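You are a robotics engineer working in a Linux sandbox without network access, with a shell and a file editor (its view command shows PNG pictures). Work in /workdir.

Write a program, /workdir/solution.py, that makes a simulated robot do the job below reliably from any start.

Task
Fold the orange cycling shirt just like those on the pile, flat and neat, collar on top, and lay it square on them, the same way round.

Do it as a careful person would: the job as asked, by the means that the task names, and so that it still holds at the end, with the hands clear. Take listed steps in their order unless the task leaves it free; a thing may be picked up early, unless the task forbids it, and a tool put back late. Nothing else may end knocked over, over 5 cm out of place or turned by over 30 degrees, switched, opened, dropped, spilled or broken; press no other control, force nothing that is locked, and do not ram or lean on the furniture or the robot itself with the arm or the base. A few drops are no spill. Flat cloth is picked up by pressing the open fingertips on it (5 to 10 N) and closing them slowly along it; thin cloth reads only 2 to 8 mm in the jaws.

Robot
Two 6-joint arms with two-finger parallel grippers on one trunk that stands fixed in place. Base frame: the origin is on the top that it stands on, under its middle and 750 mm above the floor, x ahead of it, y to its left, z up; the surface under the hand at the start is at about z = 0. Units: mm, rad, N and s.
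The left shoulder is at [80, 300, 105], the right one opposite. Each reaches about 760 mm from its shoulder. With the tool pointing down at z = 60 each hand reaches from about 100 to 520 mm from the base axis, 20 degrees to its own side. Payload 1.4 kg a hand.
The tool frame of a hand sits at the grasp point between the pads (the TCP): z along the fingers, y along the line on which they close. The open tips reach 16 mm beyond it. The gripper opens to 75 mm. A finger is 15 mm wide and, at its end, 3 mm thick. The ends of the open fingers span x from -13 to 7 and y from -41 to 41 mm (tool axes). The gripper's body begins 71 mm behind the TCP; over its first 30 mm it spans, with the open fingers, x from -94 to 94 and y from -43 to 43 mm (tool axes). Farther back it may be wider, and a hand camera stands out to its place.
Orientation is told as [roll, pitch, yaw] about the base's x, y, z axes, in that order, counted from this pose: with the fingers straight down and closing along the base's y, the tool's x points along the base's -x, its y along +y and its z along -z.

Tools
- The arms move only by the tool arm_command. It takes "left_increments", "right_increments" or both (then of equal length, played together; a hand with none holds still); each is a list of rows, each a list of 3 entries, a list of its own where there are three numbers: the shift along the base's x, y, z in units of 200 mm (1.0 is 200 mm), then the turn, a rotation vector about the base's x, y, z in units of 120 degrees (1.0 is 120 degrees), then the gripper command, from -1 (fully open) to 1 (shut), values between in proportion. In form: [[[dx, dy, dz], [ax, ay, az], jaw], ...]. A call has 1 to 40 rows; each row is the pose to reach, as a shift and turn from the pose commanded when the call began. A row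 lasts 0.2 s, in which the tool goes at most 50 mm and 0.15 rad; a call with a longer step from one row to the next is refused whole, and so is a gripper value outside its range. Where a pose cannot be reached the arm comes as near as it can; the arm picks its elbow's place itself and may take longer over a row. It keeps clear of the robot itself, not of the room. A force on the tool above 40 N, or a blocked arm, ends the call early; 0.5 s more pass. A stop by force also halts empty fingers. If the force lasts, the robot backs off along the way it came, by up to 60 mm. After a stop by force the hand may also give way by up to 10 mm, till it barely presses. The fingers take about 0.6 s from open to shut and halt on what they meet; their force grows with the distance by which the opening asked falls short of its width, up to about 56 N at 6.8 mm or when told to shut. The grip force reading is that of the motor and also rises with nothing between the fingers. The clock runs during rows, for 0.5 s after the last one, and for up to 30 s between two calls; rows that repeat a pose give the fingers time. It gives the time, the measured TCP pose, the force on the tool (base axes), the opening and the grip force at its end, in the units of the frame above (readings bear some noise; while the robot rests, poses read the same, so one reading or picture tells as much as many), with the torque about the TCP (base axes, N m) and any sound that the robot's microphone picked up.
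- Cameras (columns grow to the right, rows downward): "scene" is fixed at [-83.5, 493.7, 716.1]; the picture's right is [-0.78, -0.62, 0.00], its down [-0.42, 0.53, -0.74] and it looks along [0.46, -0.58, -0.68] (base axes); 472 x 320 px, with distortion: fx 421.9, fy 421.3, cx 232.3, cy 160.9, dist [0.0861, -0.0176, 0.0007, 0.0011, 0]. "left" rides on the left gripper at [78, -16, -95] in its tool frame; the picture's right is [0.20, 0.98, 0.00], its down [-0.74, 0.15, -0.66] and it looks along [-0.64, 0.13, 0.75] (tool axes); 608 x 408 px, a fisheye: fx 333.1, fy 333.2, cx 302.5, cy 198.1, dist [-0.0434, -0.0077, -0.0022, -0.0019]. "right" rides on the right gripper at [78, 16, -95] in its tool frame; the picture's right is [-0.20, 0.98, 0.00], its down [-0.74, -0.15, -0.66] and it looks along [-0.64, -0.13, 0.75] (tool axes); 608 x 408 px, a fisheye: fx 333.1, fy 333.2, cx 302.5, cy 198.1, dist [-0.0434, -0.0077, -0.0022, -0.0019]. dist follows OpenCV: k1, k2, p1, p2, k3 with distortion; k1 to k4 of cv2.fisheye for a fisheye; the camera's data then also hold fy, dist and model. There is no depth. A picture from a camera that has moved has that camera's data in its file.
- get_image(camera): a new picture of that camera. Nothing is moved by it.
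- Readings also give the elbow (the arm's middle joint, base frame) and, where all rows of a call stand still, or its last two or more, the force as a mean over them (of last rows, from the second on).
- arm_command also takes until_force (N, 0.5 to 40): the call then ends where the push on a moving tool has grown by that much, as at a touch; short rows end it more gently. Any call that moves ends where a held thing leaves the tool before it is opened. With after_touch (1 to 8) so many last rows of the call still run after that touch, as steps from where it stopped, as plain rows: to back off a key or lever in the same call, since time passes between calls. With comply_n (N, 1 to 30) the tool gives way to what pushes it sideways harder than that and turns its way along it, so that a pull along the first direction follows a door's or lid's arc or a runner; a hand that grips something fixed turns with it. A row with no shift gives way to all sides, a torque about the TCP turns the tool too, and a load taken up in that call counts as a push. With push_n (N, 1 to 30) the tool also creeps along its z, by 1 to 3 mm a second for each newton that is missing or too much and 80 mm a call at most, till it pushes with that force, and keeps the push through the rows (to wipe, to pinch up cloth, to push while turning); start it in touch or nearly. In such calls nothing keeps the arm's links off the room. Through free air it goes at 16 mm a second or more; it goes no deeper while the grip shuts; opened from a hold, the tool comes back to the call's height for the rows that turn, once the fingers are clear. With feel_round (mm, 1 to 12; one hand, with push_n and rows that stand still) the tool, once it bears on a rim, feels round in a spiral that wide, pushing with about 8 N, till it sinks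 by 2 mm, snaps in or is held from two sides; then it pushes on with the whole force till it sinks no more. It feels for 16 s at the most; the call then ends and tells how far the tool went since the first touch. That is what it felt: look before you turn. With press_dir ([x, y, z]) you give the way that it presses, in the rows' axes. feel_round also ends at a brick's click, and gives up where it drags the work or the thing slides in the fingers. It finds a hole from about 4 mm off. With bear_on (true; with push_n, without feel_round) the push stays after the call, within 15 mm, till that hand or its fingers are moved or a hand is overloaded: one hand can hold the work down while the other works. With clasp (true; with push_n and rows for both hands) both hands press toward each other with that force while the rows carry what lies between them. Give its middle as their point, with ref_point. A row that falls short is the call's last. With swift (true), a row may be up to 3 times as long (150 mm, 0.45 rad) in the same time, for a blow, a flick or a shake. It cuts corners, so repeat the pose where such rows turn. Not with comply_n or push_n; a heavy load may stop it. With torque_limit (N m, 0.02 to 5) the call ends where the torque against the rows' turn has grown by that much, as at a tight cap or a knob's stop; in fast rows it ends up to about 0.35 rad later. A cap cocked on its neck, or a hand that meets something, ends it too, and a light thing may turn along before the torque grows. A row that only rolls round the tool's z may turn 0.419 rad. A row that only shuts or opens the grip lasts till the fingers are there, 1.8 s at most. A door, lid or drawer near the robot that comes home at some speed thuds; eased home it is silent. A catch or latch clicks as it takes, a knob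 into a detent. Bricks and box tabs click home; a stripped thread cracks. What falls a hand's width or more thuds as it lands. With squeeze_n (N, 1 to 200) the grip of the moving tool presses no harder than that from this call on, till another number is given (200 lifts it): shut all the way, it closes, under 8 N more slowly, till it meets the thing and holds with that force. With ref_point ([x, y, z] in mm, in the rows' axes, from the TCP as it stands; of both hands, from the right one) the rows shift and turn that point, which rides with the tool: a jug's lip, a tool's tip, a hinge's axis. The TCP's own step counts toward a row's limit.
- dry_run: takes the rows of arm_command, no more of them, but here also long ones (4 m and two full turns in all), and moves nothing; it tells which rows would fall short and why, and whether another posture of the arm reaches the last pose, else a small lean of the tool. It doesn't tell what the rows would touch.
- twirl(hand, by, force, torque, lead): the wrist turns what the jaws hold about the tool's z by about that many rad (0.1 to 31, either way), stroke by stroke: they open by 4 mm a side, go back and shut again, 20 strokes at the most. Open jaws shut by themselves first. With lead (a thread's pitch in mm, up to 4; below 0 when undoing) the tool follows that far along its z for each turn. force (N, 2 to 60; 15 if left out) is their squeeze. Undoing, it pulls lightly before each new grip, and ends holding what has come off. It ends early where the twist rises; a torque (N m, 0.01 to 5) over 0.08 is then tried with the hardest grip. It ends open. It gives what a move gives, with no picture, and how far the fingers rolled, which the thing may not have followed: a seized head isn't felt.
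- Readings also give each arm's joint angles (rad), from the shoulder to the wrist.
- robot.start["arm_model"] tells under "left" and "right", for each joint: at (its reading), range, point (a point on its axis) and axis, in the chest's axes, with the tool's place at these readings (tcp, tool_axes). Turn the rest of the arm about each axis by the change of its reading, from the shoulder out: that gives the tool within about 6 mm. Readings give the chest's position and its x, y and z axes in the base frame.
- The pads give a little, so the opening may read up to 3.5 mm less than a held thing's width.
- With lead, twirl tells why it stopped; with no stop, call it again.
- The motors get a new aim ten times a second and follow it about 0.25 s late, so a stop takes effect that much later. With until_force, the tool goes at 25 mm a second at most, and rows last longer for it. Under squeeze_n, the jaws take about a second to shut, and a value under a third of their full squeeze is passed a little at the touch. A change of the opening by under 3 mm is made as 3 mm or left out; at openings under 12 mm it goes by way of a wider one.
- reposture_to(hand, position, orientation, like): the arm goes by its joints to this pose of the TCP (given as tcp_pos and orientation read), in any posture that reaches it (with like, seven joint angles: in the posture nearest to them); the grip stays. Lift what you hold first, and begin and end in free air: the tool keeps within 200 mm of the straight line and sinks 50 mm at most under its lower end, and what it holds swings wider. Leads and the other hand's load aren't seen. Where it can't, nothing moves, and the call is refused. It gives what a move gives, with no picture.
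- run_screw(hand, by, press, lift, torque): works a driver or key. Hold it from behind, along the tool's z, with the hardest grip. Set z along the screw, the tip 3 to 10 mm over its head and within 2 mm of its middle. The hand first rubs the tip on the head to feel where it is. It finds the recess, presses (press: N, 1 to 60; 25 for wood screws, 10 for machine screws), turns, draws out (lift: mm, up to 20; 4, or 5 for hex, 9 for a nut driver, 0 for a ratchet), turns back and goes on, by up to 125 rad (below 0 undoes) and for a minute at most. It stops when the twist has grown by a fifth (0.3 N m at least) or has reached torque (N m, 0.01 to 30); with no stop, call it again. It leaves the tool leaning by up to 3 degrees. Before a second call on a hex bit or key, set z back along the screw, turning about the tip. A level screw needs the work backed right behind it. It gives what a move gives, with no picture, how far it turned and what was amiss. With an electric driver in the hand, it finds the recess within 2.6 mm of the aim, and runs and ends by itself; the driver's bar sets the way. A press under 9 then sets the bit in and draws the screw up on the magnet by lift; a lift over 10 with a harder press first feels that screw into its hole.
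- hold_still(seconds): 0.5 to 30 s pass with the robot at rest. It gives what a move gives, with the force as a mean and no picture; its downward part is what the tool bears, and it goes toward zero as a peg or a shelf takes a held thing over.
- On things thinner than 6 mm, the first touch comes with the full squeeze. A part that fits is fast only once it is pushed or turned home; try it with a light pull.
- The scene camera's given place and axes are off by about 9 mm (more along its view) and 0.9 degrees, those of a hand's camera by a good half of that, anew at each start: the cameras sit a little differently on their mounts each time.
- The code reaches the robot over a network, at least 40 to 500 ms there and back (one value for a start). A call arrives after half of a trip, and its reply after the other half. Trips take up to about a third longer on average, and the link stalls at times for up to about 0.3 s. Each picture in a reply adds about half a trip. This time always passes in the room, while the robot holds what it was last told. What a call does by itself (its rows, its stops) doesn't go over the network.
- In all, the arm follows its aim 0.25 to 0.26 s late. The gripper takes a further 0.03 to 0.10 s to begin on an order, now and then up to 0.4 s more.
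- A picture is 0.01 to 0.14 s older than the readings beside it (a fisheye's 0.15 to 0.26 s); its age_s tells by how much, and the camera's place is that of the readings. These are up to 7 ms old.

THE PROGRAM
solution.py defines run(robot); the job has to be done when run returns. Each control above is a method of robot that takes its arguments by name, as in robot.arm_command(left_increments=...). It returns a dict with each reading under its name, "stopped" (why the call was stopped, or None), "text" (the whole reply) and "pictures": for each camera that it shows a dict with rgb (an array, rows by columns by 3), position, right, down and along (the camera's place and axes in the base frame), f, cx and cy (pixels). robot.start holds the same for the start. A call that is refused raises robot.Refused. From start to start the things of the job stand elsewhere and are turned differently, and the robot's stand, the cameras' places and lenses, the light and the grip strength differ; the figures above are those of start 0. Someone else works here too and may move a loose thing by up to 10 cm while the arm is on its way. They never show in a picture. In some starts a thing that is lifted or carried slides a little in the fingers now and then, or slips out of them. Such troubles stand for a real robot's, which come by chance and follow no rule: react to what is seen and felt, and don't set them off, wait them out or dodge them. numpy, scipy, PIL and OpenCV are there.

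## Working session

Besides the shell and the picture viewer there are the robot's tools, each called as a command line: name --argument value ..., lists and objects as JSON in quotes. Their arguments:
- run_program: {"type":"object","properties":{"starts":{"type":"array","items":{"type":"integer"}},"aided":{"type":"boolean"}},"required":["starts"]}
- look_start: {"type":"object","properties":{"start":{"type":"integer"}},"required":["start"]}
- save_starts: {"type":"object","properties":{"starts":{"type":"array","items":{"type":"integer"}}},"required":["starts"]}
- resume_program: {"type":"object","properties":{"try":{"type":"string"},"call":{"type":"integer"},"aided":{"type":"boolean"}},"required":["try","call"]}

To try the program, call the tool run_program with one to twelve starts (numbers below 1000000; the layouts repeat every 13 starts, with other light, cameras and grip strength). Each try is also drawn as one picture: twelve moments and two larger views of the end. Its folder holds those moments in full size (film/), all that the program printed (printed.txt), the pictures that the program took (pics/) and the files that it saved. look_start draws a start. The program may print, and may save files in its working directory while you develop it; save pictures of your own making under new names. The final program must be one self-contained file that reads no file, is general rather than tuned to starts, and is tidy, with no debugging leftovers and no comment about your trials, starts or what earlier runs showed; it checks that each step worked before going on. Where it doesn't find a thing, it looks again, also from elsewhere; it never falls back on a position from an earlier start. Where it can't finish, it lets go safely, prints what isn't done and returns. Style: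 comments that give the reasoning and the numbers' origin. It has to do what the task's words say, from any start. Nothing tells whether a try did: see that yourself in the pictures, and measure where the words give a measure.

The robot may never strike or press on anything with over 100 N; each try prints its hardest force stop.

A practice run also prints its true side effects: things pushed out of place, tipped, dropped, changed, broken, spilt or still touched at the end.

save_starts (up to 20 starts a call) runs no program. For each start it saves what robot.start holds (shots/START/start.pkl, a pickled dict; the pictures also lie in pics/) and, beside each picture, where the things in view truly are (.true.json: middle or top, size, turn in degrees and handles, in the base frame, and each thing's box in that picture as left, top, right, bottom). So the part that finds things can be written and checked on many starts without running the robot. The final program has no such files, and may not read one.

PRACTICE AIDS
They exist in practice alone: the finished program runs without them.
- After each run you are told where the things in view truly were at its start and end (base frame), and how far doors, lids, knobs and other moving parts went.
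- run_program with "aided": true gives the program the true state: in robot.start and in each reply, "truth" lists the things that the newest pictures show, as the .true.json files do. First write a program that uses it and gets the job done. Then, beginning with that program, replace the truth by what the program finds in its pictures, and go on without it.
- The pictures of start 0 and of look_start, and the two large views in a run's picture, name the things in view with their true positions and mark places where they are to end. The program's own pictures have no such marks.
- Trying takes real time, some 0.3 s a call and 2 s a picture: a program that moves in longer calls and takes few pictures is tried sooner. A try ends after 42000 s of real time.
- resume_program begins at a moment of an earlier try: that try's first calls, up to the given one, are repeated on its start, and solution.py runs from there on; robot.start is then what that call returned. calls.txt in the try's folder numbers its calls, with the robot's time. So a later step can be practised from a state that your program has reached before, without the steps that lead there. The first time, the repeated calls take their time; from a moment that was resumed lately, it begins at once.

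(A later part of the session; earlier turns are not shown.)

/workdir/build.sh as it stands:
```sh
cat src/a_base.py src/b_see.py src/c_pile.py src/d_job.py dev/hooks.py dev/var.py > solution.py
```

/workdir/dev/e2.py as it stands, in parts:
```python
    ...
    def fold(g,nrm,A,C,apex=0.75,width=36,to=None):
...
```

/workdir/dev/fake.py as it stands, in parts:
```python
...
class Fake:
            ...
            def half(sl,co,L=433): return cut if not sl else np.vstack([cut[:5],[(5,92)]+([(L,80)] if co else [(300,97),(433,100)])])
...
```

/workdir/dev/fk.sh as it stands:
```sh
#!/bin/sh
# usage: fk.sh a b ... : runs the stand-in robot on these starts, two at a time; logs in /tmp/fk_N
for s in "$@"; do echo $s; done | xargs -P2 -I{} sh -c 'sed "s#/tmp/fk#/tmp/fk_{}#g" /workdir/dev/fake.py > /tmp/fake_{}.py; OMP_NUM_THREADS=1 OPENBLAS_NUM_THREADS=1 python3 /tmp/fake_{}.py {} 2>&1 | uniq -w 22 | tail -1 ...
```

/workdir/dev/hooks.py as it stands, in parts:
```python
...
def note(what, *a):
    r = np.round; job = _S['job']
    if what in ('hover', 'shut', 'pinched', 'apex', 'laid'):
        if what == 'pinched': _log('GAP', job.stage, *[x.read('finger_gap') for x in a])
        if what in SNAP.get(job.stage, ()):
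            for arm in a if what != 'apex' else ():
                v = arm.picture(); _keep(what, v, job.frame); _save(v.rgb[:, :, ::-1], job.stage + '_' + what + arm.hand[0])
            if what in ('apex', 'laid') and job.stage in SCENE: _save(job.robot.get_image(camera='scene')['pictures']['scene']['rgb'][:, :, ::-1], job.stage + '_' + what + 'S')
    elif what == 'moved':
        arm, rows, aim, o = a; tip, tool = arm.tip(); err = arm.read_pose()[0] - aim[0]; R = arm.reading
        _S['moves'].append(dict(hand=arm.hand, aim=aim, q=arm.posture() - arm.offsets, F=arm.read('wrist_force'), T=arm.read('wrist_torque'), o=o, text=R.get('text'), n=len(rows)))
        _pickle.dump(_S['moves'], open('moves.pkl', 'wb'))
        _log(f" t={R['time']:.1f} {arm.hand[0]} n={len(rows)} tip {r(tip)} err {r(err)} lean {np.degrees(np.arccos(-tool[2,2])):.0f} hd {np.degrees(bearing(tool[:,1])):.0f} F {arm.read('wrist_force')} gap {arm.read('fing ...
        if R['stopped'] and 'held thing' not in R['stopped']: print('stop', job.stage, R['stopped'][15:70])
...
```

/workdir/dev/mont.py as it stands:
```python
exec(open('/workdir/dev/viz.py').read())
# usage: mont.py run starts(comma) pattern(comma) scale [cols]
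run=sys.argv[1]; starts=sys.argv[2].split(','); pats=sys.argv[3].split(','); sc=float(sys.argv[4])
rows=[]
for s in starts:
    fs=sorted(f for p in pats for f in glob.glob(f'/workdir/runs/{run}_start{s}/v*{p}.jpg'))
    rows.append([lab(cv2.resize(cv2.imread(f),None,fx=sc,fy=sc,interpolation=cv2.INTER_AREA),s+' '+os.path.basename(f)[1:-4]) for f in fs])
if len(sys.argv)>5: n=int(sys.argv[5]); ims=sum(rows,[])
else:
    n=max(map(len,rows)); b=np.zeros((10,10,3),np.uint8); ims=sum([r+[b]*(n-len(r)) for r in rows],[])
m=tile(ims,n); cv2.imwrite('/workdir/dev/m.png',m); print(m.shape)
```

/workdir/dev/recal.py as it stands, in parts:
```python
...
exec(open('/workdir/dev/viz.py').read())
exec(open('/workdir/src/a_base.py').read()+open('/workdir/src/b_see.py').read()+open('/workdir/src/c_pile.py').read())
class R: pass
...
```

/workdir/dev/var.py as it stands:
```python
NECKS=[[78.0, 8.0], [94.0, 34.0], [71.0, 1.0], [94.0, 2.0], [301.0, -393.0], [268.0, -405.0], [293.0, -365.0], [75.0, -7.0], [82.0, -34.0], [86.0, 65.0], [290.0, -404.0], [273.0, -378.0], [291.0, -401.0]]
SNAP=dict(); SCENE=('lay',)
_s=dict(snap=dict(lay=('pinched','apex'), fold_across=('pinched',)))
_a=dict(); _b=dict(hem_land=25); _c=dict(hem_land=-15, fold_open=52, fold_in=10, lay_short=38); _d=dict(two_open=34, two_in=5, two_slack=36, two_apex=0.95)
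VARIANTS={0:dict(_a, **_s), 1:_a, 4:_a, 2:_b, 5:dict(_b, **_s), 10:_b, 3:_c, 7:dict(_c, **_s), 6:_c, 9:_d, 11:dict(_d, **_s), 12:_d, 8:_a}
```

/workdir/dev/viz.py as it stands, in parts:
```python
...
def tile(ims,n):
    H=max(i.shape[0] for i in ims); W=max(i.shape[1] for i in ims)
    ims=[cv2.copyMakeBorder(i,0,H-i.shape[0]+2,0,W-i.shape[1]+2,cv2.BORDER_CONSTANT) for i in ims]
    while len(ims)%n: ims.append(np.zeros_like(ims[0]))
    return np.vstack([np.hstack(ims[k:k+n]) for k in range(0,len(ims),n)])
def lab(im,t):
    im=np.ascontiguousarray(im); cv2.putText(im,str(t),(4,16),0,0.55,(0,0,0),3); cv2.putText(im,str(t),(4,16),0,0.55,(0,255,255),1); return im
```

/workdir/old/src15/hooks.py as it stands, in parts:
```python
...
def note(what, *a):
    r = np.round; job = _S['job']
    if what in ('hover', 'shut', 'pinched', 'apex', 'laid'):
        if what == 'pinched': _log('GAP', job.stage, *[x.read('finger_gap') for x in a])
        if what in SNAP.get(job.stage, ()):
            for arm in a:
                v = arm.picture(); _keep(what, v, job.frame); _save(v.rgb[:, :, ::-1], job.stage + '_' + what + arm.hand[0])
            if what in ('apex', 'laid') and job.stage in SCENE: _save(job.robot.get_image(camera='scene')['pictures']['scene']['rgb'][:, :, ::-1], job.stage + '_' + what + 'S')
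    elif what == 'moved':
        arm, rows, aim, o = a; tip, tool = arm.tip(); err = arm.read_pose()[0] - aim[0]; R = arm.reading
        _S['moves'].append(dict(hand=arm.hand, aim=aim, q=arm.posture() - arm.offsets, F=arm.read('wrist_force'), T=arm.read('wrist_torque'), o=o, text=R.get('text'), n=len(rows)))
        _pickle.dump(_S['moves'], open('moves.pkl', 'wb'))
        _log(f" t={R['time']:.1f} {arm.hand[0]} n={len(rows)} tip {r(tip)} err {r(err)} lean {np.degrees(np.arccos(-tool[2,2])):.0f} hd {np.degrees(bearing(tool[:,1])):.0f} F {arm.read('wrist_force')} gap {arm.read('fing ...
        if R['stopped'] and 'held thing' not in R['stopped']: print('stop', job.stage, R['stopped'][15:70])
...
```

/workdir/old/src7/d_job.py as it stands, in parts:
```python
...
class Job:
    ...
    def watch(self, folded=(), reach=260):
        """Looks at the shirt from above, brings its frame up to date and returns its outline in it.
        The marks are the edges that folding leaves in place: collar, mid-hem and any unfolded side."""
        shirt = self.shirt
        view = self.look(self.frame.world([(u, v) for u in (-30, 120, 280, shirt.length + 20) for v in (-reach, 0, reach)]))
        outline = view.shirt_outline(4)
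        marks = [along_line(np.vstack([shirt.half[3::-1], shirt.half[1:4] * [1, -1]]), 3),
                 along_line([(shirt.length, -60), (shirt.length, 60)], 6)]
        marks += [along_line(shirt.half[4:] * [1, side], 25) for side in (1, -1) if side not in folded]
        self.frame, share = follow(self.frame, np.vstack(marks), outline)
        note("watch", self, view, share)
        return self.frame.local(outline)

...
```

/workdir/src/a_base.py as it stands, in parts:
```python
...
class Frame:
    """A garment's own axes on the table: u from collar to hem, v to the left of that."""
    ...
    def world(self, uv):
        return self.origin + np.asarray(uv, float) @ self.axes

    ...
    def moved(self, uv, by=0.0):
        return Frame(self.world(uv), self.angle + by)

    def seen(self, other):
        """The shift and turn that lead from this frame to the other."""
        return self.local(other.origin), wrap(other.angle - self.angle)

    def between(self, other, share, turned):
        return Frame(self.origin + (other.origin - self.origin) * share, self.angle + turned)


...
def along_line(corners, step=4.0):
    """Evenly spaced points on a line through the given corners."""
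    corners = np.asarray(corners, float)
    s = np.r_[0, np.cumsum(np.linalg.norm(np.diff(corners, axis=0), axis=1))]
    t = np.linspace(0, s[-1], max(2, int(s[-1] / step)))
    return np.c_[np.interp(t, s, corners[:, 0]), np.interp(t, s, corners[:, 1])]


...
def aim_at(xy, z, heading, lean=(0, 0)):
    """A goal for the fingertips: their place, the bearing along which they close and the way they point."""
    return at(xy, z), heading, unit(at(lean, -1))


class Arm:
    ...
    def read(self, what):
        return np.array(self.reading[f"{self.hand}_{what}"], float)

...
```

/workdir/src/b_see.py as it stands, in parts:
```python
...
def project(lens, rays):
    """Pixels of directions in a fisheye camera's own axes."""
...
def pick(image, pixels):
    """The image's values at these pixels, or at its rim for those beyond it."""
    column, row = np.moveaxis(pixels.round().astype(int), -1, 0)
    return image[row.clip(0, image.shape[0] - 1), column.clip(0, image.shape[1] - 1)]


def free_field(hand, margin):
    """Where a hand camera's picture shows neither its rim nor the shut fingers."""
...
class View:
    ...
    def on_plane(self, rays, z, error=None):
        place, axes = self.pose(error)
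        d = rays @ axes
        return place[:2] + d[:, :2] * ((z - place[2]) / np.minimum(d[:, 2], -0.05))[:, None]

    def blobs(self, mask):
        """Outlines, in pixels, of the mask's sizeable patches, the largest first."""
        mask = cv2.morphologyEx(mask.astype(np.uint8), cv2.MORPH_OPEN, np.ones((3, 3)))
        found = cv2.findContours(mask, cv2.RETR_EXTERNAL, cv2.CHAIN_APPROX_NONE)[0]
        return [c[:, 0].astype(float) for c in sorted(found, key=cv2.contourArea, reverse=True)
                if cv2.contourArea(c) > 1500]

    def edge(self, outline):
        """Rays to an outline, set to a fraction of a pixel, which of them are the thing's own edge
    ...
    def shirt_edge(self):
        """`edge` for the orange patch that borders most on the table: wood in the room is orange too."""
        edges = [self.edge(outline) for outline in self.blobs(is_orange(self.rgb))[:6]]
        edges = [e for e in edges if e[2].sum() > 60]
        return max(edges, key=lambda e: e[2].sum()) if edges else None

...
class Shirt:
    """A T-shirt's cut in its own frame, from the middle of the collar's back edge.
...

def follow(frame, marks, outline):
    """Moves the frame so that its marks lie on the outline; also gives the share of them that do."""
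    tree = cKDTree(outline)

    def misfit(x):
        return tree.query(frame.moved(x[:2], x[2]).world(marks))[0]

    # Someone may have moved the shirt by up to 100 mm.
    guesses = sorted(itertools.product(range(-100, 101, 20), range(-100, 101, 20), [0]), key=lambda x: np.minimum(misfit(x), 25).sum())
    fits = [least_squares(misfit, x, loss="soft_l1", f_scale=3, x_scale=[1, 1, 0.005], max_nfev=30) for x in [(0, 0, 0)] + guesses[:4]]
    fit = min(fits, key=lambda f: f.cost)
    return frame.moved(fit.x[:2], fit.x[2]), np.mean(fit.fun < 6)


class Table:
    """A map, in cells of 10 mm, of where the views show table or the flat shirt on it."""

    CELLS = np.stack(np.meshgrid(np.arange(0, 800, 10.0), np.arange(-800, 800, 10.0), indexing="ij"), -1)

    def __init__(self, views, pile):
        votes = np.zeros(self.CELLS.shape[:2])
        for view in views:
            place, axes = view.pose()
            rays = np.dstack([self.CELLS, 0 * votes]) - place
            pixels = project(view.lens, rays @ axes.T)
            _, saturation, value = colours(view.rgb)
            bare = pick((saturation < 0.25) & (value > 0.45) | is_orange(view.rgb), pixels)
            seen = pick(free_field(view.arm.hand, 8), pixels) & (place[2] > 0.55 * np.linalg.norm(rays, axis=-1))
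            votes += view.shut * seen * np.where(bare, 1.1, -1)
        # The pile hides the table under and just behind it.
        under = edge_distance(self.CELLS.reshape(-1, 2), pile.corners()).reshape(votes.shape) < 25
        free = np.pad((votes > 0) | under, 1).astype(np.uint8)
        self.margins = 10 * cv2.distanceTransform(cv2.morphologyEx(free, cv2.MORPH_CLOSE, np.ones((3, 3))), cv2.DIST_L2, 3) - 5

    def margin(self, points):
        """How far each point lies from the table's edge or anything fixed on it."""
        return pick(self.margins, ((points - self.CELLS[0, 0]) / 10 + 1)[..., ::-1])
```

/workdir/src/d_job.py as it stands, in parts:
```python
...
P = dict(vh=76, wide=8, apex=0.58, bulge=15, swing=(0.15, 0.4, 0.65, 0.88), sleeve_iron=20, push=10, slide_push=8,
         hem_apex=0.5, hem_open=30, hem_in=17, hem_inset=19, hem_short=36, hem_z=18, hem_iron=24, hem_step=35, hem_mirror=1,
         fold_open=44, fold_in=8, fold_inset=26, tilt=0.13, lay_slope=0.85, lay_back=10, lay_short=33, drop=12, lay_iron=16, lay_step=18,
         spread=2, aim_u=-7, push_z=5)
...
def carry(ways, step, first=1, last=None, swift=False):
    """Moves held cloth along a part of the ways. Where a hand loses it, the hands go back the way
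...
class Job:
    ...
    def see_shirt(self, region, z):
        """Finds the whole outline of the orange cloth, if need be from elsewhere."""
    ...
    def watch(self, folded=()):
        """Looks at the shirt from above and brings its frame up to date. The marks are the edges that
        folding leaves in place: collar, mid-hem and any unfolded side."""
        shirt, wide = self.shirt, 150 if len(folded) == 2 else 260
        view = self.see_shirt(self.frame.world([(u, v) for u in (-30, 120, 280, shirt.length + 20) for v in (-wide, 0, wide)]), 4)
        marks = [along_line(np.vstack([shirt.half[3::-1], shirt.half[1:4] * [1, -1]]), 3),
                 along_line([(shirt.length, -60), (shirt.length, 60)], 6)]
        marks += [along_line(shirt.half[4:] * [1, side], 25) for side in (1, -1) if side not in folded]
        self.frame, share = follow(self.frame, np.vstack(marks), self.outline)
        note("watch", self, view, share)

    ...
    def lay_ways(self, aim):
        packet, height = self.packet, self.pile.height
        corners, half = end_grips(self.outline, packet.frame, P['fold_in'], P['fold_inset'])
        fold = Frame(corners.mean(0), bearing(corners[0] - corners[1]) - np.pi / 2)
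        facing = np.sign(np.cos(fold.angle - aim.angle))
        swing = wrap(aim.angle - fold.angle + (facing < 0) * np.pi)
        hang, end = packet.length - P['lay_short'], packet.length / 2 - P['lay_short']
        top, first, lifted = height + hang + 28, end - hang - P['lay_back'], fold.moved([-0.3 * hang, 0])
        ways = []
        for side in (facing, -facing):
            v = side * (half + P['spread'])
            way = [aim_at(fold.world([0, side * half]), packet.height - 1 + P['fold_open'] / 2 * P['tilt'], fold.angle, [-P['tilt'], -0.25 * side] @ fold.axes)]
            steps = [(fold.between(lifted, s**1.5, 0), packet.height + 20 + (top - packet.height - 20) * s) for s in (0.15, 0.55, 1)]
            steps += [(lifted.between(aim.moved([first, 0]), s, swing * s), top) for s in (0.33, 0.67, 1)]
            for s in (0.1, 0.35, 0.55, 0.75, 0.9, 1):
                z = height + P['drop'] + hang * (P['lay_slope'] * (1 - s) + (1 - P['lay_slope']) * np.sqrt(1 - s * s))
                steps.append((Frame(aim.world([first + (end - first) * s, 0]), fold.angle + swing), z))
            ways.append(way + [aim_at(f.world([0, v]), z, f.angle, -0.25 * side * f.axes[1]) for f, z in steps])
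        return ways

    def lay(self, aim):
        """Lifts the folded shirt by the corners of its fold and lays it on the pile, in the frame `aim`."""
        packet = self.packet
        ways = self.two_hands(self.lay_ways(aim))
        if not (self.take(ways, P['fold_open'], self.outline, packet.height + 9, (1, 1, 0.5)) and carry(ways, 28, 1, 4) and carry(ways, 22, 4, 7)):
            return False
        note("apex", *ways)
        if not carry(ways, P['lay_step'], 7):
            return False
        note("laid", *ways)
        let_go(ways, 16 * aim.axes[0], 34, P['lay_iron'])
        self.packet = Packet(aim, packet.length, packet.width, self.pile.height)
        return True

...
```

View /workdir/dev/m.png

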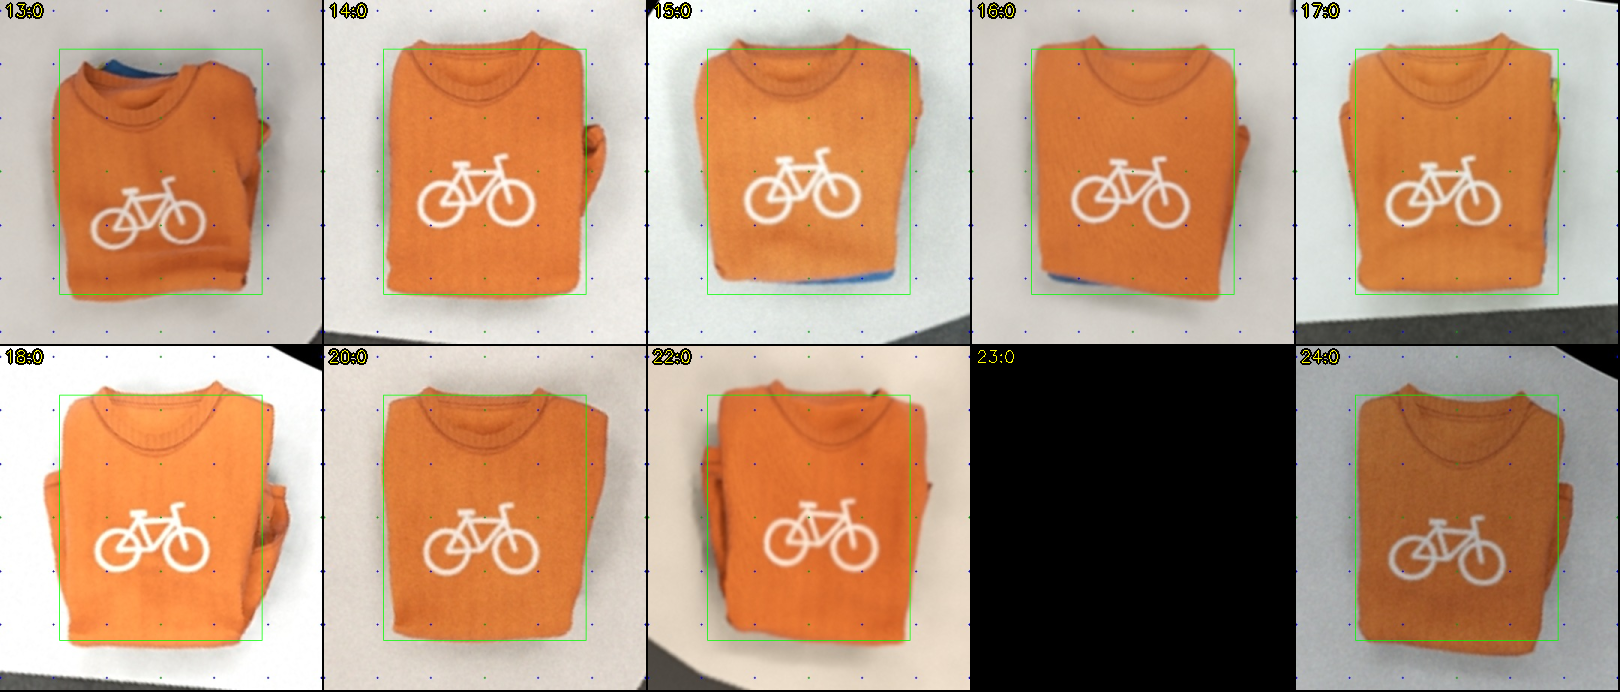

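```bash
cd /workdir; cat dev/viz.py; python3 - <<'EOF'
exec(open('/workdir/dev/viz.py').read())
fs=['runs/016_start0/v18_lay_apexS.jpg','runs/016_start1/v18_lay_apexS.jpg','runs/016_start10/v19_lay_apexS.jpg','runs/016_start11/v23_lay_apexS.jpg','runs/016_start2/v18_lay_apexS.jpg','runs/016_start5/v19_lay_apexS.jpg']
ims=[lab(cv2.resize(cv2.imread(f),None,fx=1.25,fy=1.25),f[5:20]) for f in fs]
cv2.imwrite('dev/m.png',tile(ims,3))
EOF
```

```text
exec(open('/workdir/dev/lib.py').read())
import json,glob,os,sys
def loadpic(p):
    d=json.load(open(p[:-4]+'.json')); d['rgb']=cv2.imread(p)[:,:,::-1].copy(); return d
def top(pic,o,ang,ur=(-80,520),vr=(-320,320),z=3,res=1.0,grid=True):
    """rows: along the axis (down the picture), columns: left direction (to the right)"""
    a=np.array([np.cos(ang),np.sin(ang),0]); l=np.array([-a[1],a[0],0])
    U,V=np.meshgrid(np.arange(ur[0],ur[1],res),np.arange(vr[0],vr[1],res),indexing='ij')
    P=v3(o,z)+U[...,None]*a+V[...,None]*l
    uv=project0(pic,P).astype(np.float32)
    im=cv2.remap(pic['rgb'][:,:,::-1],uv[...,0],uv[...,1],cv2.INTER_CUBIC)
    if grid:
        for u in range(-100,900,50):
            for v in range(-600,601,50):
                cv2.circle(im,(int((v-vr[0])/res),int((u-ur[0])/res)),2 if (u%100==0 and v%100==0) else 1,(255,0,0) if u and v else (0,160,0),-1)
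    return im
def truth(i):
    t=json.load(open(f'/workdir/shots/{i}/pics/000_scene.true.json'))['things']
    s=t[0]; c=np.array(s['own_corners'])[:,:2]; n=np.array(s['neck'][:2]); h=(c[0]+c[1])/2
    return n,np.arctan2(*(h-n)[::-1]),t
def tile(ims,n):
    H=max(i.shape[0] for i in ims); W=max(i.shape[1] for i in ims)
    ims=[cv2.copyMakeBorder(i,0,H-i.shape[0]+2,0,W-i.shape[1]+2,cv2.BORDER_CONSTANT) for i in ims]
    while len(ims)%n: ims.append(np.zeros_like(ims[0]))
    return np.vstack([np.hstack(ims[k:k+n]) for k in range(0,len(ims),n)])
def lab(im,t):
    im=np.ascontiguousarray(im); cv2.putText(im,str(t),(4,16),0,0.55,(0,0,0),3); cv2.putText(im,str(t),(4,16),0,0.55,(0,255,255),1); return im
```

View /workdir/dev/m.png

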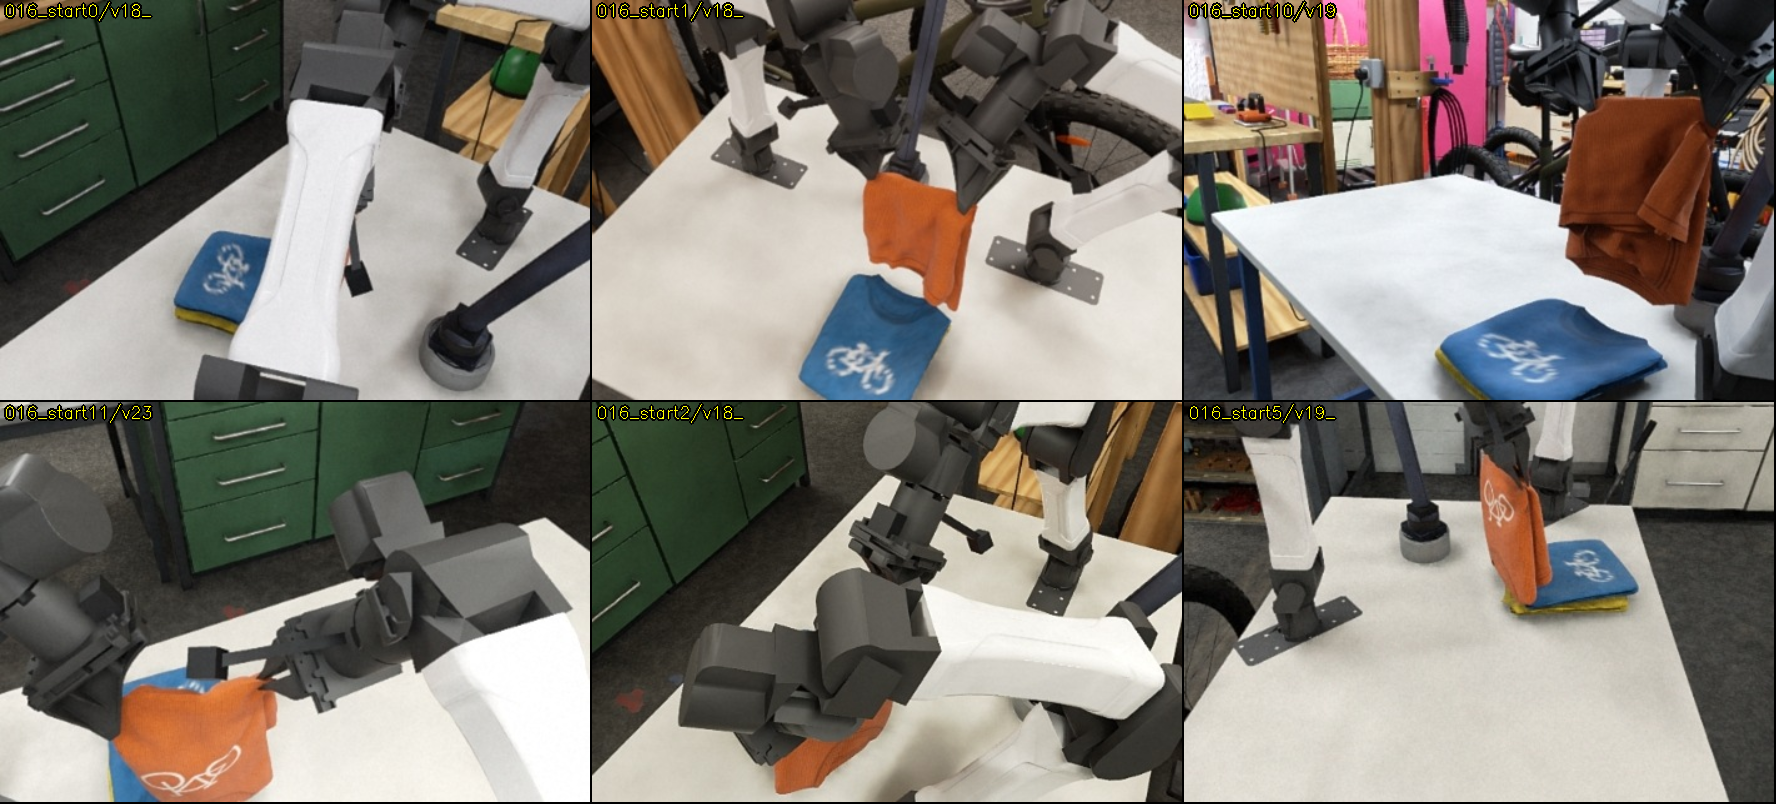

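```bash
cd /workdir; grep -v PLANDETAIL runs/020_start32/log.txt | cut -c1-150 | sed -n '/^CAL/,$p' | grep -v ' sw ' | head -70; ls runs/020_start32; cat runs/020_start32/printed.txt | head -30
```

```text
CAL [ 298. -366.] 29.7 [435. 166.] 0.41 [array([ 0.3,  1.3, -0.3, -2.8, -1.3,  1.1]), array([ 0.5,  0. , -0.4,  0. ,  1.5, -3.7])]
HEIGHT [42.75 41.1 ]
PILE [285. 111.] 47.6 221.0 177.0 42.0
== fold_sleeve
PLAN r 0.0
 t=36.7 r n=2 tip [ 305. -112.   62.] err [0. 2. 5.] lean 1 hd 88 F [-0.2  0.4  1.1] gap 30.1 q [0.6 0.3 1.7 1.2 1.6 0.6]   
INPLACE right 143 [-5.58 -0.12] 0.57
 t=38.7 r n=1 tip [ 299. -116.   36.] err [0. 1. 2.] lean 0 hd 88 F [0.6 0.  1.1] gap 30.1 q [0.6 0.3 1.8 1.1 1.6 0.6]   
 t=40.3 r n=3 tip [ 301. -115.    4.] err [1. 2. 6.] lean 1 hd 88 F [ 0.3 -0.4  6.1] gap 30.1 q [0.6 0.3 1.9 0.9 1.6 0.6]   
 t=44.3 r n=15 tip [ 301. -114.    3.] err [ 3.  8. 16.] lean 1 hd 88 F [-0.6  0.3  9.3] gap 3.1 q [0.6 0.3 1.9 0.9 1.6 0.6]   
 t=45.8 r n=3 tip [ 297. -117.   21.] err [-2. -0. -5.] lean 1 hd 88 F [-0.2  1.1 -2. ] gap 3.1 q [0.6 0.3 1.8 1.  1.6 0.6]   
GAP fold_sleeve 3.1
 t=48.9 r n=2 tip [ 403. -323.   20.] err [2. 1. 6.] lean 1 hd 145 F [0.1 0.9 1.6] gap 3.1 q [ 0.   0.4  1.7  1.   1.6 -0.9]   
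 t=51.0 r n=5 tip [ 428. -343.   27.] err [-2.  1. -1.] lean 0 hd 146 F [-3.3  1.3 -1.3] gap 23.8 q [-0.   0.5  1.5  1.1  1.6 -1. ]   
 t=52.8 r n=4 tip [ 430. -342.  114.] err [ 0.  2. -7.] lean 0 hd 146 F [2.2 0.2 0.2] gap 23.8 q [-0.   0.5  1.2  1.5  1.6 -1. ]   
WATCH right [ 315. -382.] 33.0 0.48 end 459.0
== fold_sleeve
PLAN r 19.7
 t=64.0 r n=2 tip [ 542. -491.   64.] err [1. 0. 7.] lean 12 hd 174 F [-6.4  1.4 -0.8] gap 30.1 q [-0.2  0.9  0.7  1.4  1.7 -1.7]   
INPLACE right 106 [-32.96   9.33] 1.96
 t=66.1 r n=2 tip [ 542. -491.  114.] err [ 1.  1. -6.] lean 16 hd 175 F [ 1.6  0.8 -1.3] gap 30.1 q [-0.2  0.8  0.7  1.4  1.7 -1.7]   
FAILED fold_sleeve
WATCH right [ 295. -354.] 25.1 0.91 end 438.0
WATCH right [ 263. -294.] 26.8 0.47 end 440.0
== fold_sleeve
PLAN r 0.0
 t=76.7 r n=2 tip [ 478. -427.   65.] err [1. 0. 8.] lean 1 hd 148 F [ 1.  -0.2  1.6] gap 30.1 q [-0.2  0.7  1.   1.4  1.6 -1.2]   
INPLACE right 75 [ 30.75 -57.61] 0.81
 t=78.7 r n=1 tip [ 476. -427.   40.] err [ 0. -1.  5.] lean 0 hd 148 F [ 3.6 -0.5  1.6] gap 30.1 q [-0.2  0.7  1.1  1.3  1.6 -1.2]   
 t=80.2 r n=3 tip [ 478. -427.    5.] err [ 2. -1.  7.] lean 1 hd 148 F [ 0.  -0.5  1.7] gap 30.1 q [-0.2  0.7  1.2  1.2  1.6 -1.2]   
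 t=84.5 r n=16 tip [ 476. -426.    3.] err [10. -9. 28.] lean 0 hd 148 F [-1.5  0.6  9.2] gap 2.8 q [-0.2  0.7  1.2  1.2  1.6 -1.2]   
 t=86.2 r n=4 tip [ 474. -426.   19.] err [-2.  1. -8.] lean 1 hd 148 F [-2.3  0.4 -1.5] gap 2.8 q [-0.2  0.7  1.2  1.2  1.6 -1.2]   
GAP fold_sleeve 2.8
 t=89.3 r n=2 tip [ 358. -234.   14.] err [ 3. -2. -1.] lean 0 hd 91 F [ 5.2 -0.2  0.4] gap 2.8 q [0.2 0.3 1.8 1.  1.6 0.2]   
 t=91.4 r n=5 tip [ 353. -198.   27.] err [-1. -1. -1.] lean 0 hd 91 F [-2.3 -1.7 -1.2] gap 24.5 q [0.3 0.3 1.8 1.  1.6 0.3]   
 t=93.2 r n=4 tip [ 354. -198.  116.] err [ 0. -1. -5.] lean 1 hd 91 F [-1.9 -1.  -2.3] gap 24.5 q [0.3 0.3 1.4 1.4 1.6 0.3]   
WATCH right [ 274. -322.] 28.2 0.67 end 435.0
WATCH right [ 242. -258.] 23.3 0.31 end 434.0
== fold_sleeve
PLAN r 0.0
 t=111.5 r n=2 tip [ 456. -391.   63.] err [1. 2. 5.] lean 1 hd 145 F [-3.2  1.4 -0.7] gap 30.1 q [-0.1  0.6  1.2  1.3  1.6 -1.1]   
INPLACE right 29 [-9.32 -7.5 ] 67.15
 t=113.7 r n=2 tip [ 456. -391.  111.] err [ 1.  2. -8.] lean 2 hd 145 F [ 2.9 -0.3 -1. ] gap 30.1 q [-0.1  0.6  1.1  1.5  1.6 -1.1]   
FAILED fold_sleeve
WATCH right [ 272. -318.] 27.8 0.67 end 435.0
WATCH right [ 240. -256.] 23.0 0.3 end 435.0
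== fold_sleeve
PLAN r 0.0
 t=131.7 r n=2 tip [ 440. -414.   63.] err [3. 0. 6.] lean 1 hd 144 F [ 2.9 -1.   2.2] gap 30.1 q [-0.2  0.5  1.3  1.3  1.6 -1.1]   
INPLACE right 2
 t=133.7 r n=1 tip [ 434. -413.   36.] err [1. 1. 2.] lean 0 hd 144 F [ 2.5 -0.3  0.8] gap 30.1 q [-0.2  0.5  1.4  1.2  1.6 -1.1]   
 t=135.2 r n=3 tip [ 436. -413.    3.] err [2. 1. 5.] lean 1 hd 144 F [-0.9  1.   1.4] gap 30.1 q [-0.2  0.6  1.5  1.   1.6 -1.1]   
 t=139.5 r n=16 tip [ 434. -412.    0.] err [11. -6. 23.] lean 1 hd 145 F [-2.6 -0.1  8.5] gap 0.0 q [-0.2  0.6  1.5  1.   1.6 -1.2]   
 t=141.5 r n=4 tip [ 431. -411.   19.] err [-2.  3. -7.] lean 1 hd 145 F [ 4.6 -0.2 -0.5] gap 0.0 q [-0.2  0.6  1.5  1.1  1.6 -1.2]   
GAP fold_sleeve 0.0
 t=142.7 r n=1 tip [ 434. -413.   14.] err [ 1.  2. -1.] lean 0 hd 145 F [3.2 0.1 0.9] gap 0.0 q [-0.2  0.6  1.5  1.1  1.6 -1.2]   
 t=144.7 r n=4 tip [ 430. -412.   20.] err [-2.  2. -8.] lean 1 hd 145 F [-1.5  0.1 -2. ] gap 30.1 q [-0.2  0.6  1.5  1.1  1.6 -1.2]   
 t=146.5 r n=4 tip [ 432. -413.  114.] err [-0.  2. -6.] lean 1 hd 145 F [ 0.2  0.8 -0.9] gap 30.1 q [-0.2  0.5  1.2  1.5  1.6 -1.1]   
FAILED fold_sleeve
WATCH right [ 272. -318.] 27.9 0.64 end 435.0
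WATCH right [ 239. -254.] 22.4 0.33 end 435.0
Traceback (most recent call last):
  File "solution.py", line 1478, in run
    step()
    ~~~~^^
  File "solution.py", line 1457, in run
    self.fold_sides()
    ~~~~~~~~~~~~~~~^^
  File "solution.py", line 1433, in fold_sides
    raise Trouble("a sleeve could not be folded in")
calls.txt
film
film.png
log.txt
moves.pkl
pics
printed.txt
solution.py
v01_table.jpg
v02_top.jpg
v03_top.jpg
v04_top.jpg
v05_top.jpg
v06_top.jpg
v07_top.jpg
v08_top.jpg
v09_top.jpg
v10_top.jpg
views.pkl
Not done: a sleeve could not be folded in
```

```bash
cd /workdir; python3 dev/mont.py 020 32,35 top 0.55 7
```

```text
(576, 1477, 3)
```

View /workdir/dev/m.png

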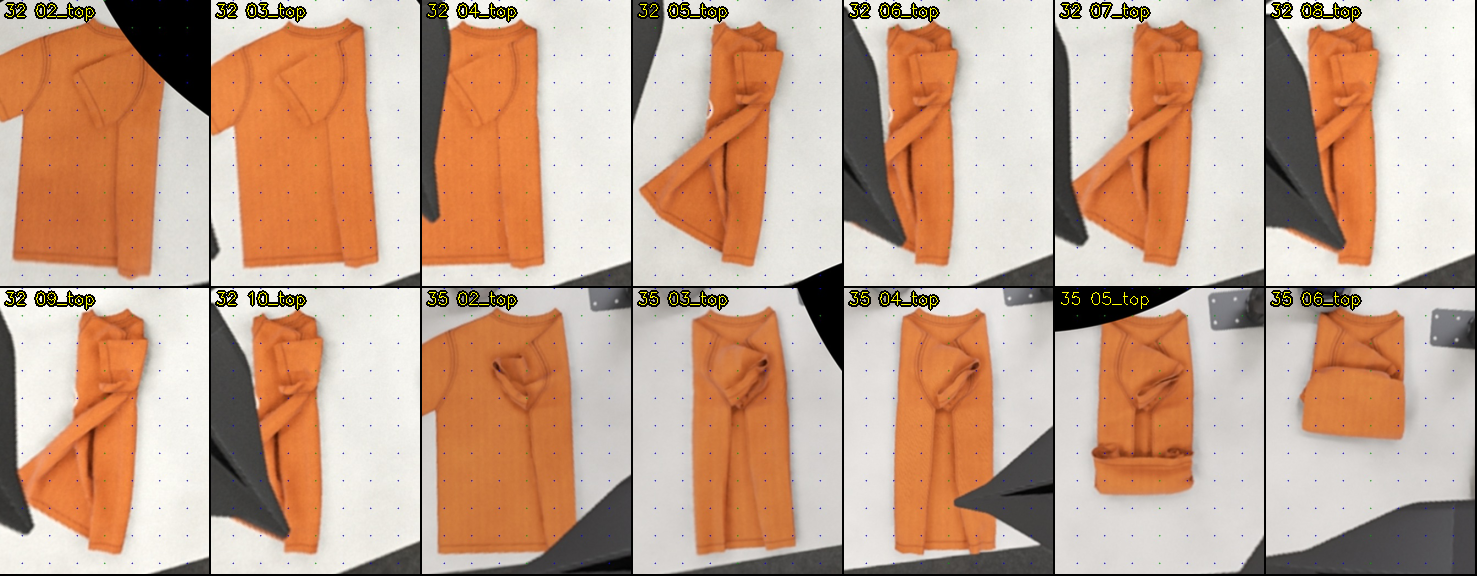

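```bash
cd /workdir; python3 - <<'EOF'
s=open('src/b_see.py').read()
old=s[s.index("def follow(frame"):s.index("class Table")]
new='''def follow(frame, marks, outline, view):
    """Moves the frame so that those of its marks that the view shows lie on the outline; also gives
    the share of them that do."""
    tree, shows = cKDTree(outline), view.field()

    def misfit(x):
        places = frame.moved(x[:2], x[2]).world(marks)
        # A hidden mark counts as a fair miss, so that it neither drags the frame nor is a refuge.
        return np.where(shows(places), tree.query(places)[0], 12)

    # Someone may have moved the shirt by up to 100 mm.
    guesses = sorted(itertools.product(range(-100, 101, 20), range(-100, 101, 20), (-0.15, 0, 0.15)), key=lambda x: np.minimum(misfit(x), 25).sum())
    fits = [least_squares(misfit, x, loss="cauchy", f_scale=5, x_scale=[1, 1, 0.005], max_nfev=30) for x in [(0, 0, 0)] + guesses[:5]]
    fit = min(fits, key=lambda f: f.cost)
    return frame.moved(fit.x[:2], fit.x[2]), np.mean(fit.fun < 6)


'''
s=s.replace(old,new)
s=s.replace('''    def blobs(self, mask):''','''    def field(self, margin=4):
        """A test of whether the picture shows these places on the table, so many pixels clear of the fingers."""
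        free, (place, axes) = free_field(self.arm.hand, margin), self.pose()
        return lambda xy: pick(free, project(self.lens, (np.insert(xy, 2, 0, axis=-1) - place) @ axes.T))

    def blobs(self, mask):''')
open('src/b_see.py','w').write(s)
s=open('src/d_job.py').read()
s=s.replace("np.vstack(marks), self.outline)","np.vstack(marks), self.outline, view)")
open('src/d_job.py','w').write(s)
EOF
cat > dev/tfollow.py <<'EOF'
import pickle,glob,re,sys,types
exec(open('/workdir/src/a_base.py').read()); exec(open('/workdir/src/b_see.py').read())
class V(View):
    def __init__(s,d): s.rgb=d['lens']['rgb']; s.lens=d['lens']; s.p=d['pose']; s.shut=d['shut']; s.arm=types.SimpleNamespace(hand=d['hand'])
    def pose(s,error=None): return s.p
import time
for run in sys.argv[1:]:
  for d in sorted(glob.glob('/workdir/runs/'+run)):
    L=open(d+'/log.txt').read(); m=re.findall(r'CAL \[\s*(\S+)\s+(\S+?)\s*\] (\S+) \[(\S+)\s+(\S+?)\]',L)[-1]; m=[float(x) for x in m]
    shirt=Shirt(np.array(m[3:])/[433,165]); fr=Frame(m[:2],np.radians(m[2]))
    vs=[v for v in pickle.load(open(d+'/views.pkl','rb')) if v['tag']=='watch']; sh=re.findall(r'WATCH .*\] \S+ (\S+)',L)
    seq=[(1,),(1,-1)] if not d.endswith('020_start32') else [(1,),(1,-1),(1,)]
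    out=[]
    for v,folded,s0 in zip(vs,seq,sh):
        view=V(v); e=view.shirt_edge(); outline=view.on_plane(e[0][e[1]],4)
        marks=[along_line(np.vstack([shirt.half[3::-1], shirt.half[1:4] * [1, -1]]), 3), along_line([(shirt.length, -60), (shirt.length, 60)], 6)]
        marks += [along_line(shirt.half[4:] * [1, side], 25) for side in (1, -1) if side not in folded]
        t=time.time(); fr,share=follow(fr,np.vstack(marks),outline,view)
        a,b=Frame(v['origin'],v['angle']).seen(fr)
        out.append(f"own {e[1].mean():.2f} old {s0} new {share:.2f} d {np.round(a)} {np.degrees(b):.1f} {time.time()-t:.1f}s")
    print(d[-11:],' | '.join(out))
EOF
python3 dev/tfollow.py '020_*' '019_*'
```

```text
020_start26 own 1.00 old 0.77 new 0.78 d [1. 0.] 0.7 0.3s | own 1.00 old 1.0 new 0.95 d [-1.  2.] 1.4 0.2s
020_start28 own 1.00 old 0.94 new 0.94 d [0. 0.] 0.1 0.3s | own 1.00 old 0.78 new 0.79 d [-0.  0.] 0.0 0.3s
020_start29 own 0.94 old 0.92 new 0.90 d [-0. -0.] 0.4 0.2s | own 1.00 old 0.79 new 0.79 d [-0.  0.] -0.4 0.4s
020_start30 own 0.87 old 0.89 new 0.88 d [-0. -1.] 0.1 0.3s | own 0.98 old 0.86 new 0.86 d [-0.  3.] 1.3 0.3s
020_start31 own 1.00 old 0.9 new 0.90 d [-0. -1.] -0.2 0.2s | own 1.00 old 0.83 new 0.83 d [-0. -1.] -0.5 0.2s
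020_start32 own 0.85 old 0.48 new 0.67 d [ 2. 29.] -4.3 0.3s | own 1.00 old 0.91 new 0.98 d [-0.  2.] 0.8 0.3s | own 0.92 old 0.47 new 0.67 d [  1. -66.] -0.6 0.2s
020_start33 own 0.93 old 0.86 new 0.84 d [-0.  0.] 0.5 0.2s | own 1.00 old 0.95 new 0.93 d [-1.  1.] 0.7 0.2s
020_start34 own 1.00 old 1.0 new 1.00 d [-0.  0.] -0.0 0.3s | own 0.99 old 0.9 new 0.90 d [ 0. -1.] -0.3 0.2s
020_start35 own 0.95 old 0.95 new 0.94 d [-0. -0.] 0.4 0.3s | own 1.00 old 0.76 new 0.79 d [ 0. -3.] -1.8 0.2s
020_start36 own 0.88 old 0.71 new 0.76 d [-0. -0.] -0.0 0.3s | own 1.00 old 0.79 new 0.79 d [0. 0.] 0.2 0.2s
020_start37 own 0.97 old 0.92 new 0.90 d [ 0. -1.] -0.0 0.3s | own 1.00 old 0.84 new 0.84 d [ 0. -0.] 0.0 0.2s
020_start38 own 0.87 old 0.88 new 0.88 d [-0. -1.] 0.0 0.2s | own 1.00 old 0.86 new 0.84 d [-1.  0.] 0.3 0.2s
019_start13 own 1.00 old 0.93 new 0.92 d [ 0. -0.] 0.2 0.2s | own 0.91 old 0.72 new 0.72 d [1. 0.] -0.2 0.2s
019_start14 own 0.88 old 0.64 new 0.80 d [-1.  2.] 4.0 0.3s | own 1.00 old 0.97 new 1.00 d [-0. -1.] -0.3 0.2s
019_start15 own 1.00 old 0.99 new 0.99 d [-0.  0.] -0.0 0.2s | own 1.00 old 0.83 new 0.79 d [ 0. -1.] -0.6 0.2s
019_start16 own 1.00 old 1.0 new 1.00 d [-0.  0.] -0.0 0.2s | own 1.00 old 0.93 new 0.88 d [0. 0.] 0.1 0.2s
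019_start17 own 0.91 old 0.89 new 0.88 d [-0.  1.] -0.2 0.3s | own 1.00 old 0.83 new 0.83 d [ 0. -0.] 0.0 0.2s
019_start18 own 0.90 old 0.76 new 0.78 d [-0. -0.] -0.0 0.3s | own 1.00 old 0.86 new 0.84 d [ 0. -0.] -0.4 0.3s
019_start19 own 1.00 old 0.86 new 0.86 d [0. 0.] 0.0 0.4s | own 1.00 old 0.9 new 0.90 d [ 0. -0.] -0.8 0.2s
019_start20 own 1.00 old 1.0 new 1.00 d [ 0. -0.] -0.1 0.3s | own 1.00 old 0.81 new 0.81 d [0. 0.] -0.0 0.2s
019_start22 own 1.00 old 0.92 new 0.92 d [0. 0.] 0.2 0.2s | own 1.00 old 0.81 new 0.81 d [0. 0.] -0.0 0.3s
019_start23 own 0.86 old 0.84 new 0.83 d [-0. -1.] 0.1 0.3s | own 1.00 old 0.83 new 0.81 d [0. 0.] 0.5 0.2s
019_start24 own 0.88 old 0.83 new 0.77 d [-0. -2.] 0.0 0.2s | own 1.00 old 0.84 new 0.84 d [0. 3.] 1.5 0.2s
019_start25 own 0.91 old 0.71 new 0.69 d [0. 3.] -0.5 0.3s | own 0.99 old 0.81 new 0.81 d [ 0. -0.] -0.0 0.3s
```

```bash
cd /workdir; python3 - <<'EOF'
s=open('src/d_job.py').read()
old=s[s.index("        top, first, lifted = height + hang + 28"):s.index("    def lay(self, aim)")]
new='''        edge = np.array([-self.pile.length / 2 - 4 - P['aim_u'], height])
        top, first, lifted = height + hang + 28, edge[0] - P['lay_back'], fold.moved([-0.3 * hang, 0])
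        # Down in front of the pile, then round its near edge, ever farther from it.
        near, last = hang - P['over'], np.array([end, height + P['drop']]) - edge
        curve = [(first, height + near)]
        for s in (0.25, 0.45, 0.65, 0.8, 0.92, 1):
            angle, radius = s * np.arctan2(*last), near + (np.linalg.norm(last) - near) * s**P['lay_pow']
            curve.append(edge + radius * np.array([np.sin(angle), np.cos(angle)]))
        ways = []
        for side in (facing, -facing):
            v = side * (half + P['spread'])
            way = [aim_at(fold.world([0, side * half]), packet.height - 1 + P['fold_open'] / 2 * P['tilt'], fold.angle, [-P['tilt'], -0.25 * side] @ fold.axes)]
            steps = [(fold.between(lifted, s**1.5, 0), packet.height + 20 + (top - packet.height - 20) * s) for s in (0.15, 0.55, 1)]
            steps += [(lifted.between(aim.moved([first, 0]), s, swing * s), top) for s in (0.33, 0.67, 1)]
            steps += [(Frame(aim.world([u, 0]), fold.angle + swing), z) for u, z in curve]
            ways.append(way + [aim_at(f.world([0, v]), z, f.angle, -0.25 * side * f.axes[1]) for f, z in steps])
        return ways

'''
s=s.replace(old,new)
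s=s.replace('''        if not carry(ways, P['lay_step'], 7):
            return False
''','''        for i, j in ((7, 8), (8, 10), (10, 12), (12, None)):
            if not carry(ways, P['lay_step'], i, j):
                return False
            note("apex" if j else "none", *ways)
''')
s=s.replace("lay_slope=0.85, lay_back=10,","over=70, lay_pow=3, lay_back=25,")
s=s.replace('''        shirt, wide = self.shirt, 150 if len(folded) == 2 else 260
        view = self.see_shirt(self.frame.world([(u, v) for u in (-30, 120, 280, shirt.length + 20) for v in (-wide, 0, wide)]), 4)
''','''        shirt = self.shirt
        across = [0] + [side * (150 if side in folded else 260) for side in (1, -1)]
        view = self.see_shirt(self.frame.world([(u, v) for u in (-30, 120, 280, shirt.length + 20) for v in across]), 4)
''')
open('src/d_job.py','w').write(s)
h=open('dev/hooks.py').read()
h=h.replace("for arm in a if what != 'apex' else ():","for arm in a:")
open('dev/hooks.py','w').write(h)
v=open('dev/var.py').read().split('\n')[0]
open('dev/var.py','w').write(v+'''
SNAP=dict(); SCENE=('lay',)
_s=dict(snap=dict(lay=('apex',)))
_a=dict(over=40, lay_back=0, lay_pow=2); _b=dict(over=70, lay_back=25, lay_pow=3); _c=dict(over=105, lay_back=25, lay_pow=3); _d=dict(over=70, lay_back=25, lay_pow=1)
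VARIANTS={0:_a, 1:dict(_a, **_s), 4:_a, 2:dict(_b, **_s), 5:dict(_b, **_s), 10:dict(_b, **_s), 3:_c, 7:dict(_c, **_s), 6:_c, 9:_d, 11:dict(_d, **_s), 12:_d, 8:_b}
''')
EOF
sh build.sh; sh dev/fk.sh 1 5 6 7 10 11 2>&1 | cut -c1-400
```

```text
start 1 sim 239 cpu 38.4 l11.3 r0.0 STEPS 23.45 23.45 STRIP [92.18 34.92] 0.17 [ 4.1474e+02 -3.3000e-01] -0.0 81.34 60 [0, -12] lr18.9 TRAILED [76, 115] 191 [-0.17 -0.79  0.01  0.03  0.28  0.01 -0.84] LAYSTRAIN [528.12] GOAL [ 400. -160.] 180.0 36.75 r0.0 LAYSTRAIN [528.79] STEPS 528.79 45.1 GOAL [  3. 120.  -1.] [303.07 380.63] 4.33 l5.1 LAYSTRAIN [317.31] STEPS 317.31 18.8 GOAL [  3. 270.   0.] 
start 5 sim 204 cpu 40.4 r0.0 r0.0 STEPS 292.01 121.32 GOAL [120. 350. -40. -30.] [ 142.22 -264.54] 16.18 r0.0 STEPS 204.64 69.58 GOAL [310.  78.   0.  15.] [ 149.63 -282.37] 30.96 r0.0 STEPS 36.01 36.01 STRIP [ 148.2  -281.06] 31.14 [4.1502e+02 3.8000e-01] 0.0 81.25 80 [0, -53] lr16.9 TRAILED [135, 69] 204 [ 1.17  1.03  0.    0.46  1.76 -0.35  1.48] LAYSTRAIN [35.74] GOAL [ 410. -110.] 205.0 26.7
start 6 sim 199 cpu 37.1 r0.0 r0.0 STEPS 497.1 139.38 GOAL [ 120.  350. -100.  -25.] [ 148.37 -249.42] 5.37 r0.0 STEPS 347.09 84.83 GOAL [310.  78.   0.  30.] [ 160.74 -286.67] 35.2 r0.0 STEPS 45.64 45.64 STRIP [ 159.18 -286.81] 35.29 [4.1451e+02 1.0000e-02] -0.0 81.23 70 [0, -60] lr20.1 TRAILED [135, 67] 202 [ 1.76  1.96 -0.01 -0.74  1.06 -1.6  -0.29] LAYSTRAIN [31.59] GOAL [ 410. -110.] 205.0 26
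start 7 sim 258 cpu 41.1 l8.8 r14.7 STEPS 3.5 3.5 STRIP [70.19 -6.75] -0.29 [ 4.1538e+02 -9.0000e-02] -0.0 81.42 70 [0, 0] lr16.5 TRAILED [119, 80] 199 [-0.41  0.06  0.   -0.27  0.73 -1.11 -0.12] LAYSTRAIN [489.54] GOAL [ 400. -160.] 180.0 34.7 r0.0 LAYSTRAIN [488.67] STEPS 488.67 48.4 GOAL [ 0. 45.  0.] [321.88 459.49] -24.04 l0.0 LAYSTRAIN [475.3] STEPS 475.3 26.6 GOAL [  3. 390.   2.] [310.62  
start 10 sim 205 cpu 38.5 r0.0 r4.5 STEPS 444.44 129.68 GOAL [310.  78.   0.  30.] [ 320.26 -423.24] 68.67 r0.0 STEPS 207.15 79.19 GOAL [120. 350.   0. -35.] [ 156.15 -289.98] 33.64 r0.0 STEPS 38.15 38.15 STRIP [ 154.93 -289.15] 33.77 [ 4.1485e+02 -8.0000e-02] -0.0 81.33 80 [0, -56] lr17.4 TRAILED [136, 67] 203 [ 1.09  2.25 -0.01  0.47  1.03 -0.06  0.25] LAYSTRAIN [60.79] GOAL [ 380. -110.] 210.0 
start 11 sim 202 cpu 36.2 r0.0 r0.0 STEPS 343.02 132.42 GOAL [120. 350. -60. -25.] [ 149.47 -264.61] 13.83 r0.0 STEPS 246.09 80.17 GOAL [310.  78.   0.  20.] [ 159.11 -288.18] 33.69 r0.0 STEPS 45.08 45.08 STRIP [ 157.49 -287.83] 33.77 [ 4.1523e+02 -1.6000e-01] -0.0 81.44 80 [0, -60] lr21.0 TRAILED [136, 66] 202 [ 0.41  1.83 -0.    0.2   0.97 -0.49 -0.07] LAYSTRAIN [9.65] GOAL [ 380. -110.] 210.0 1
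```

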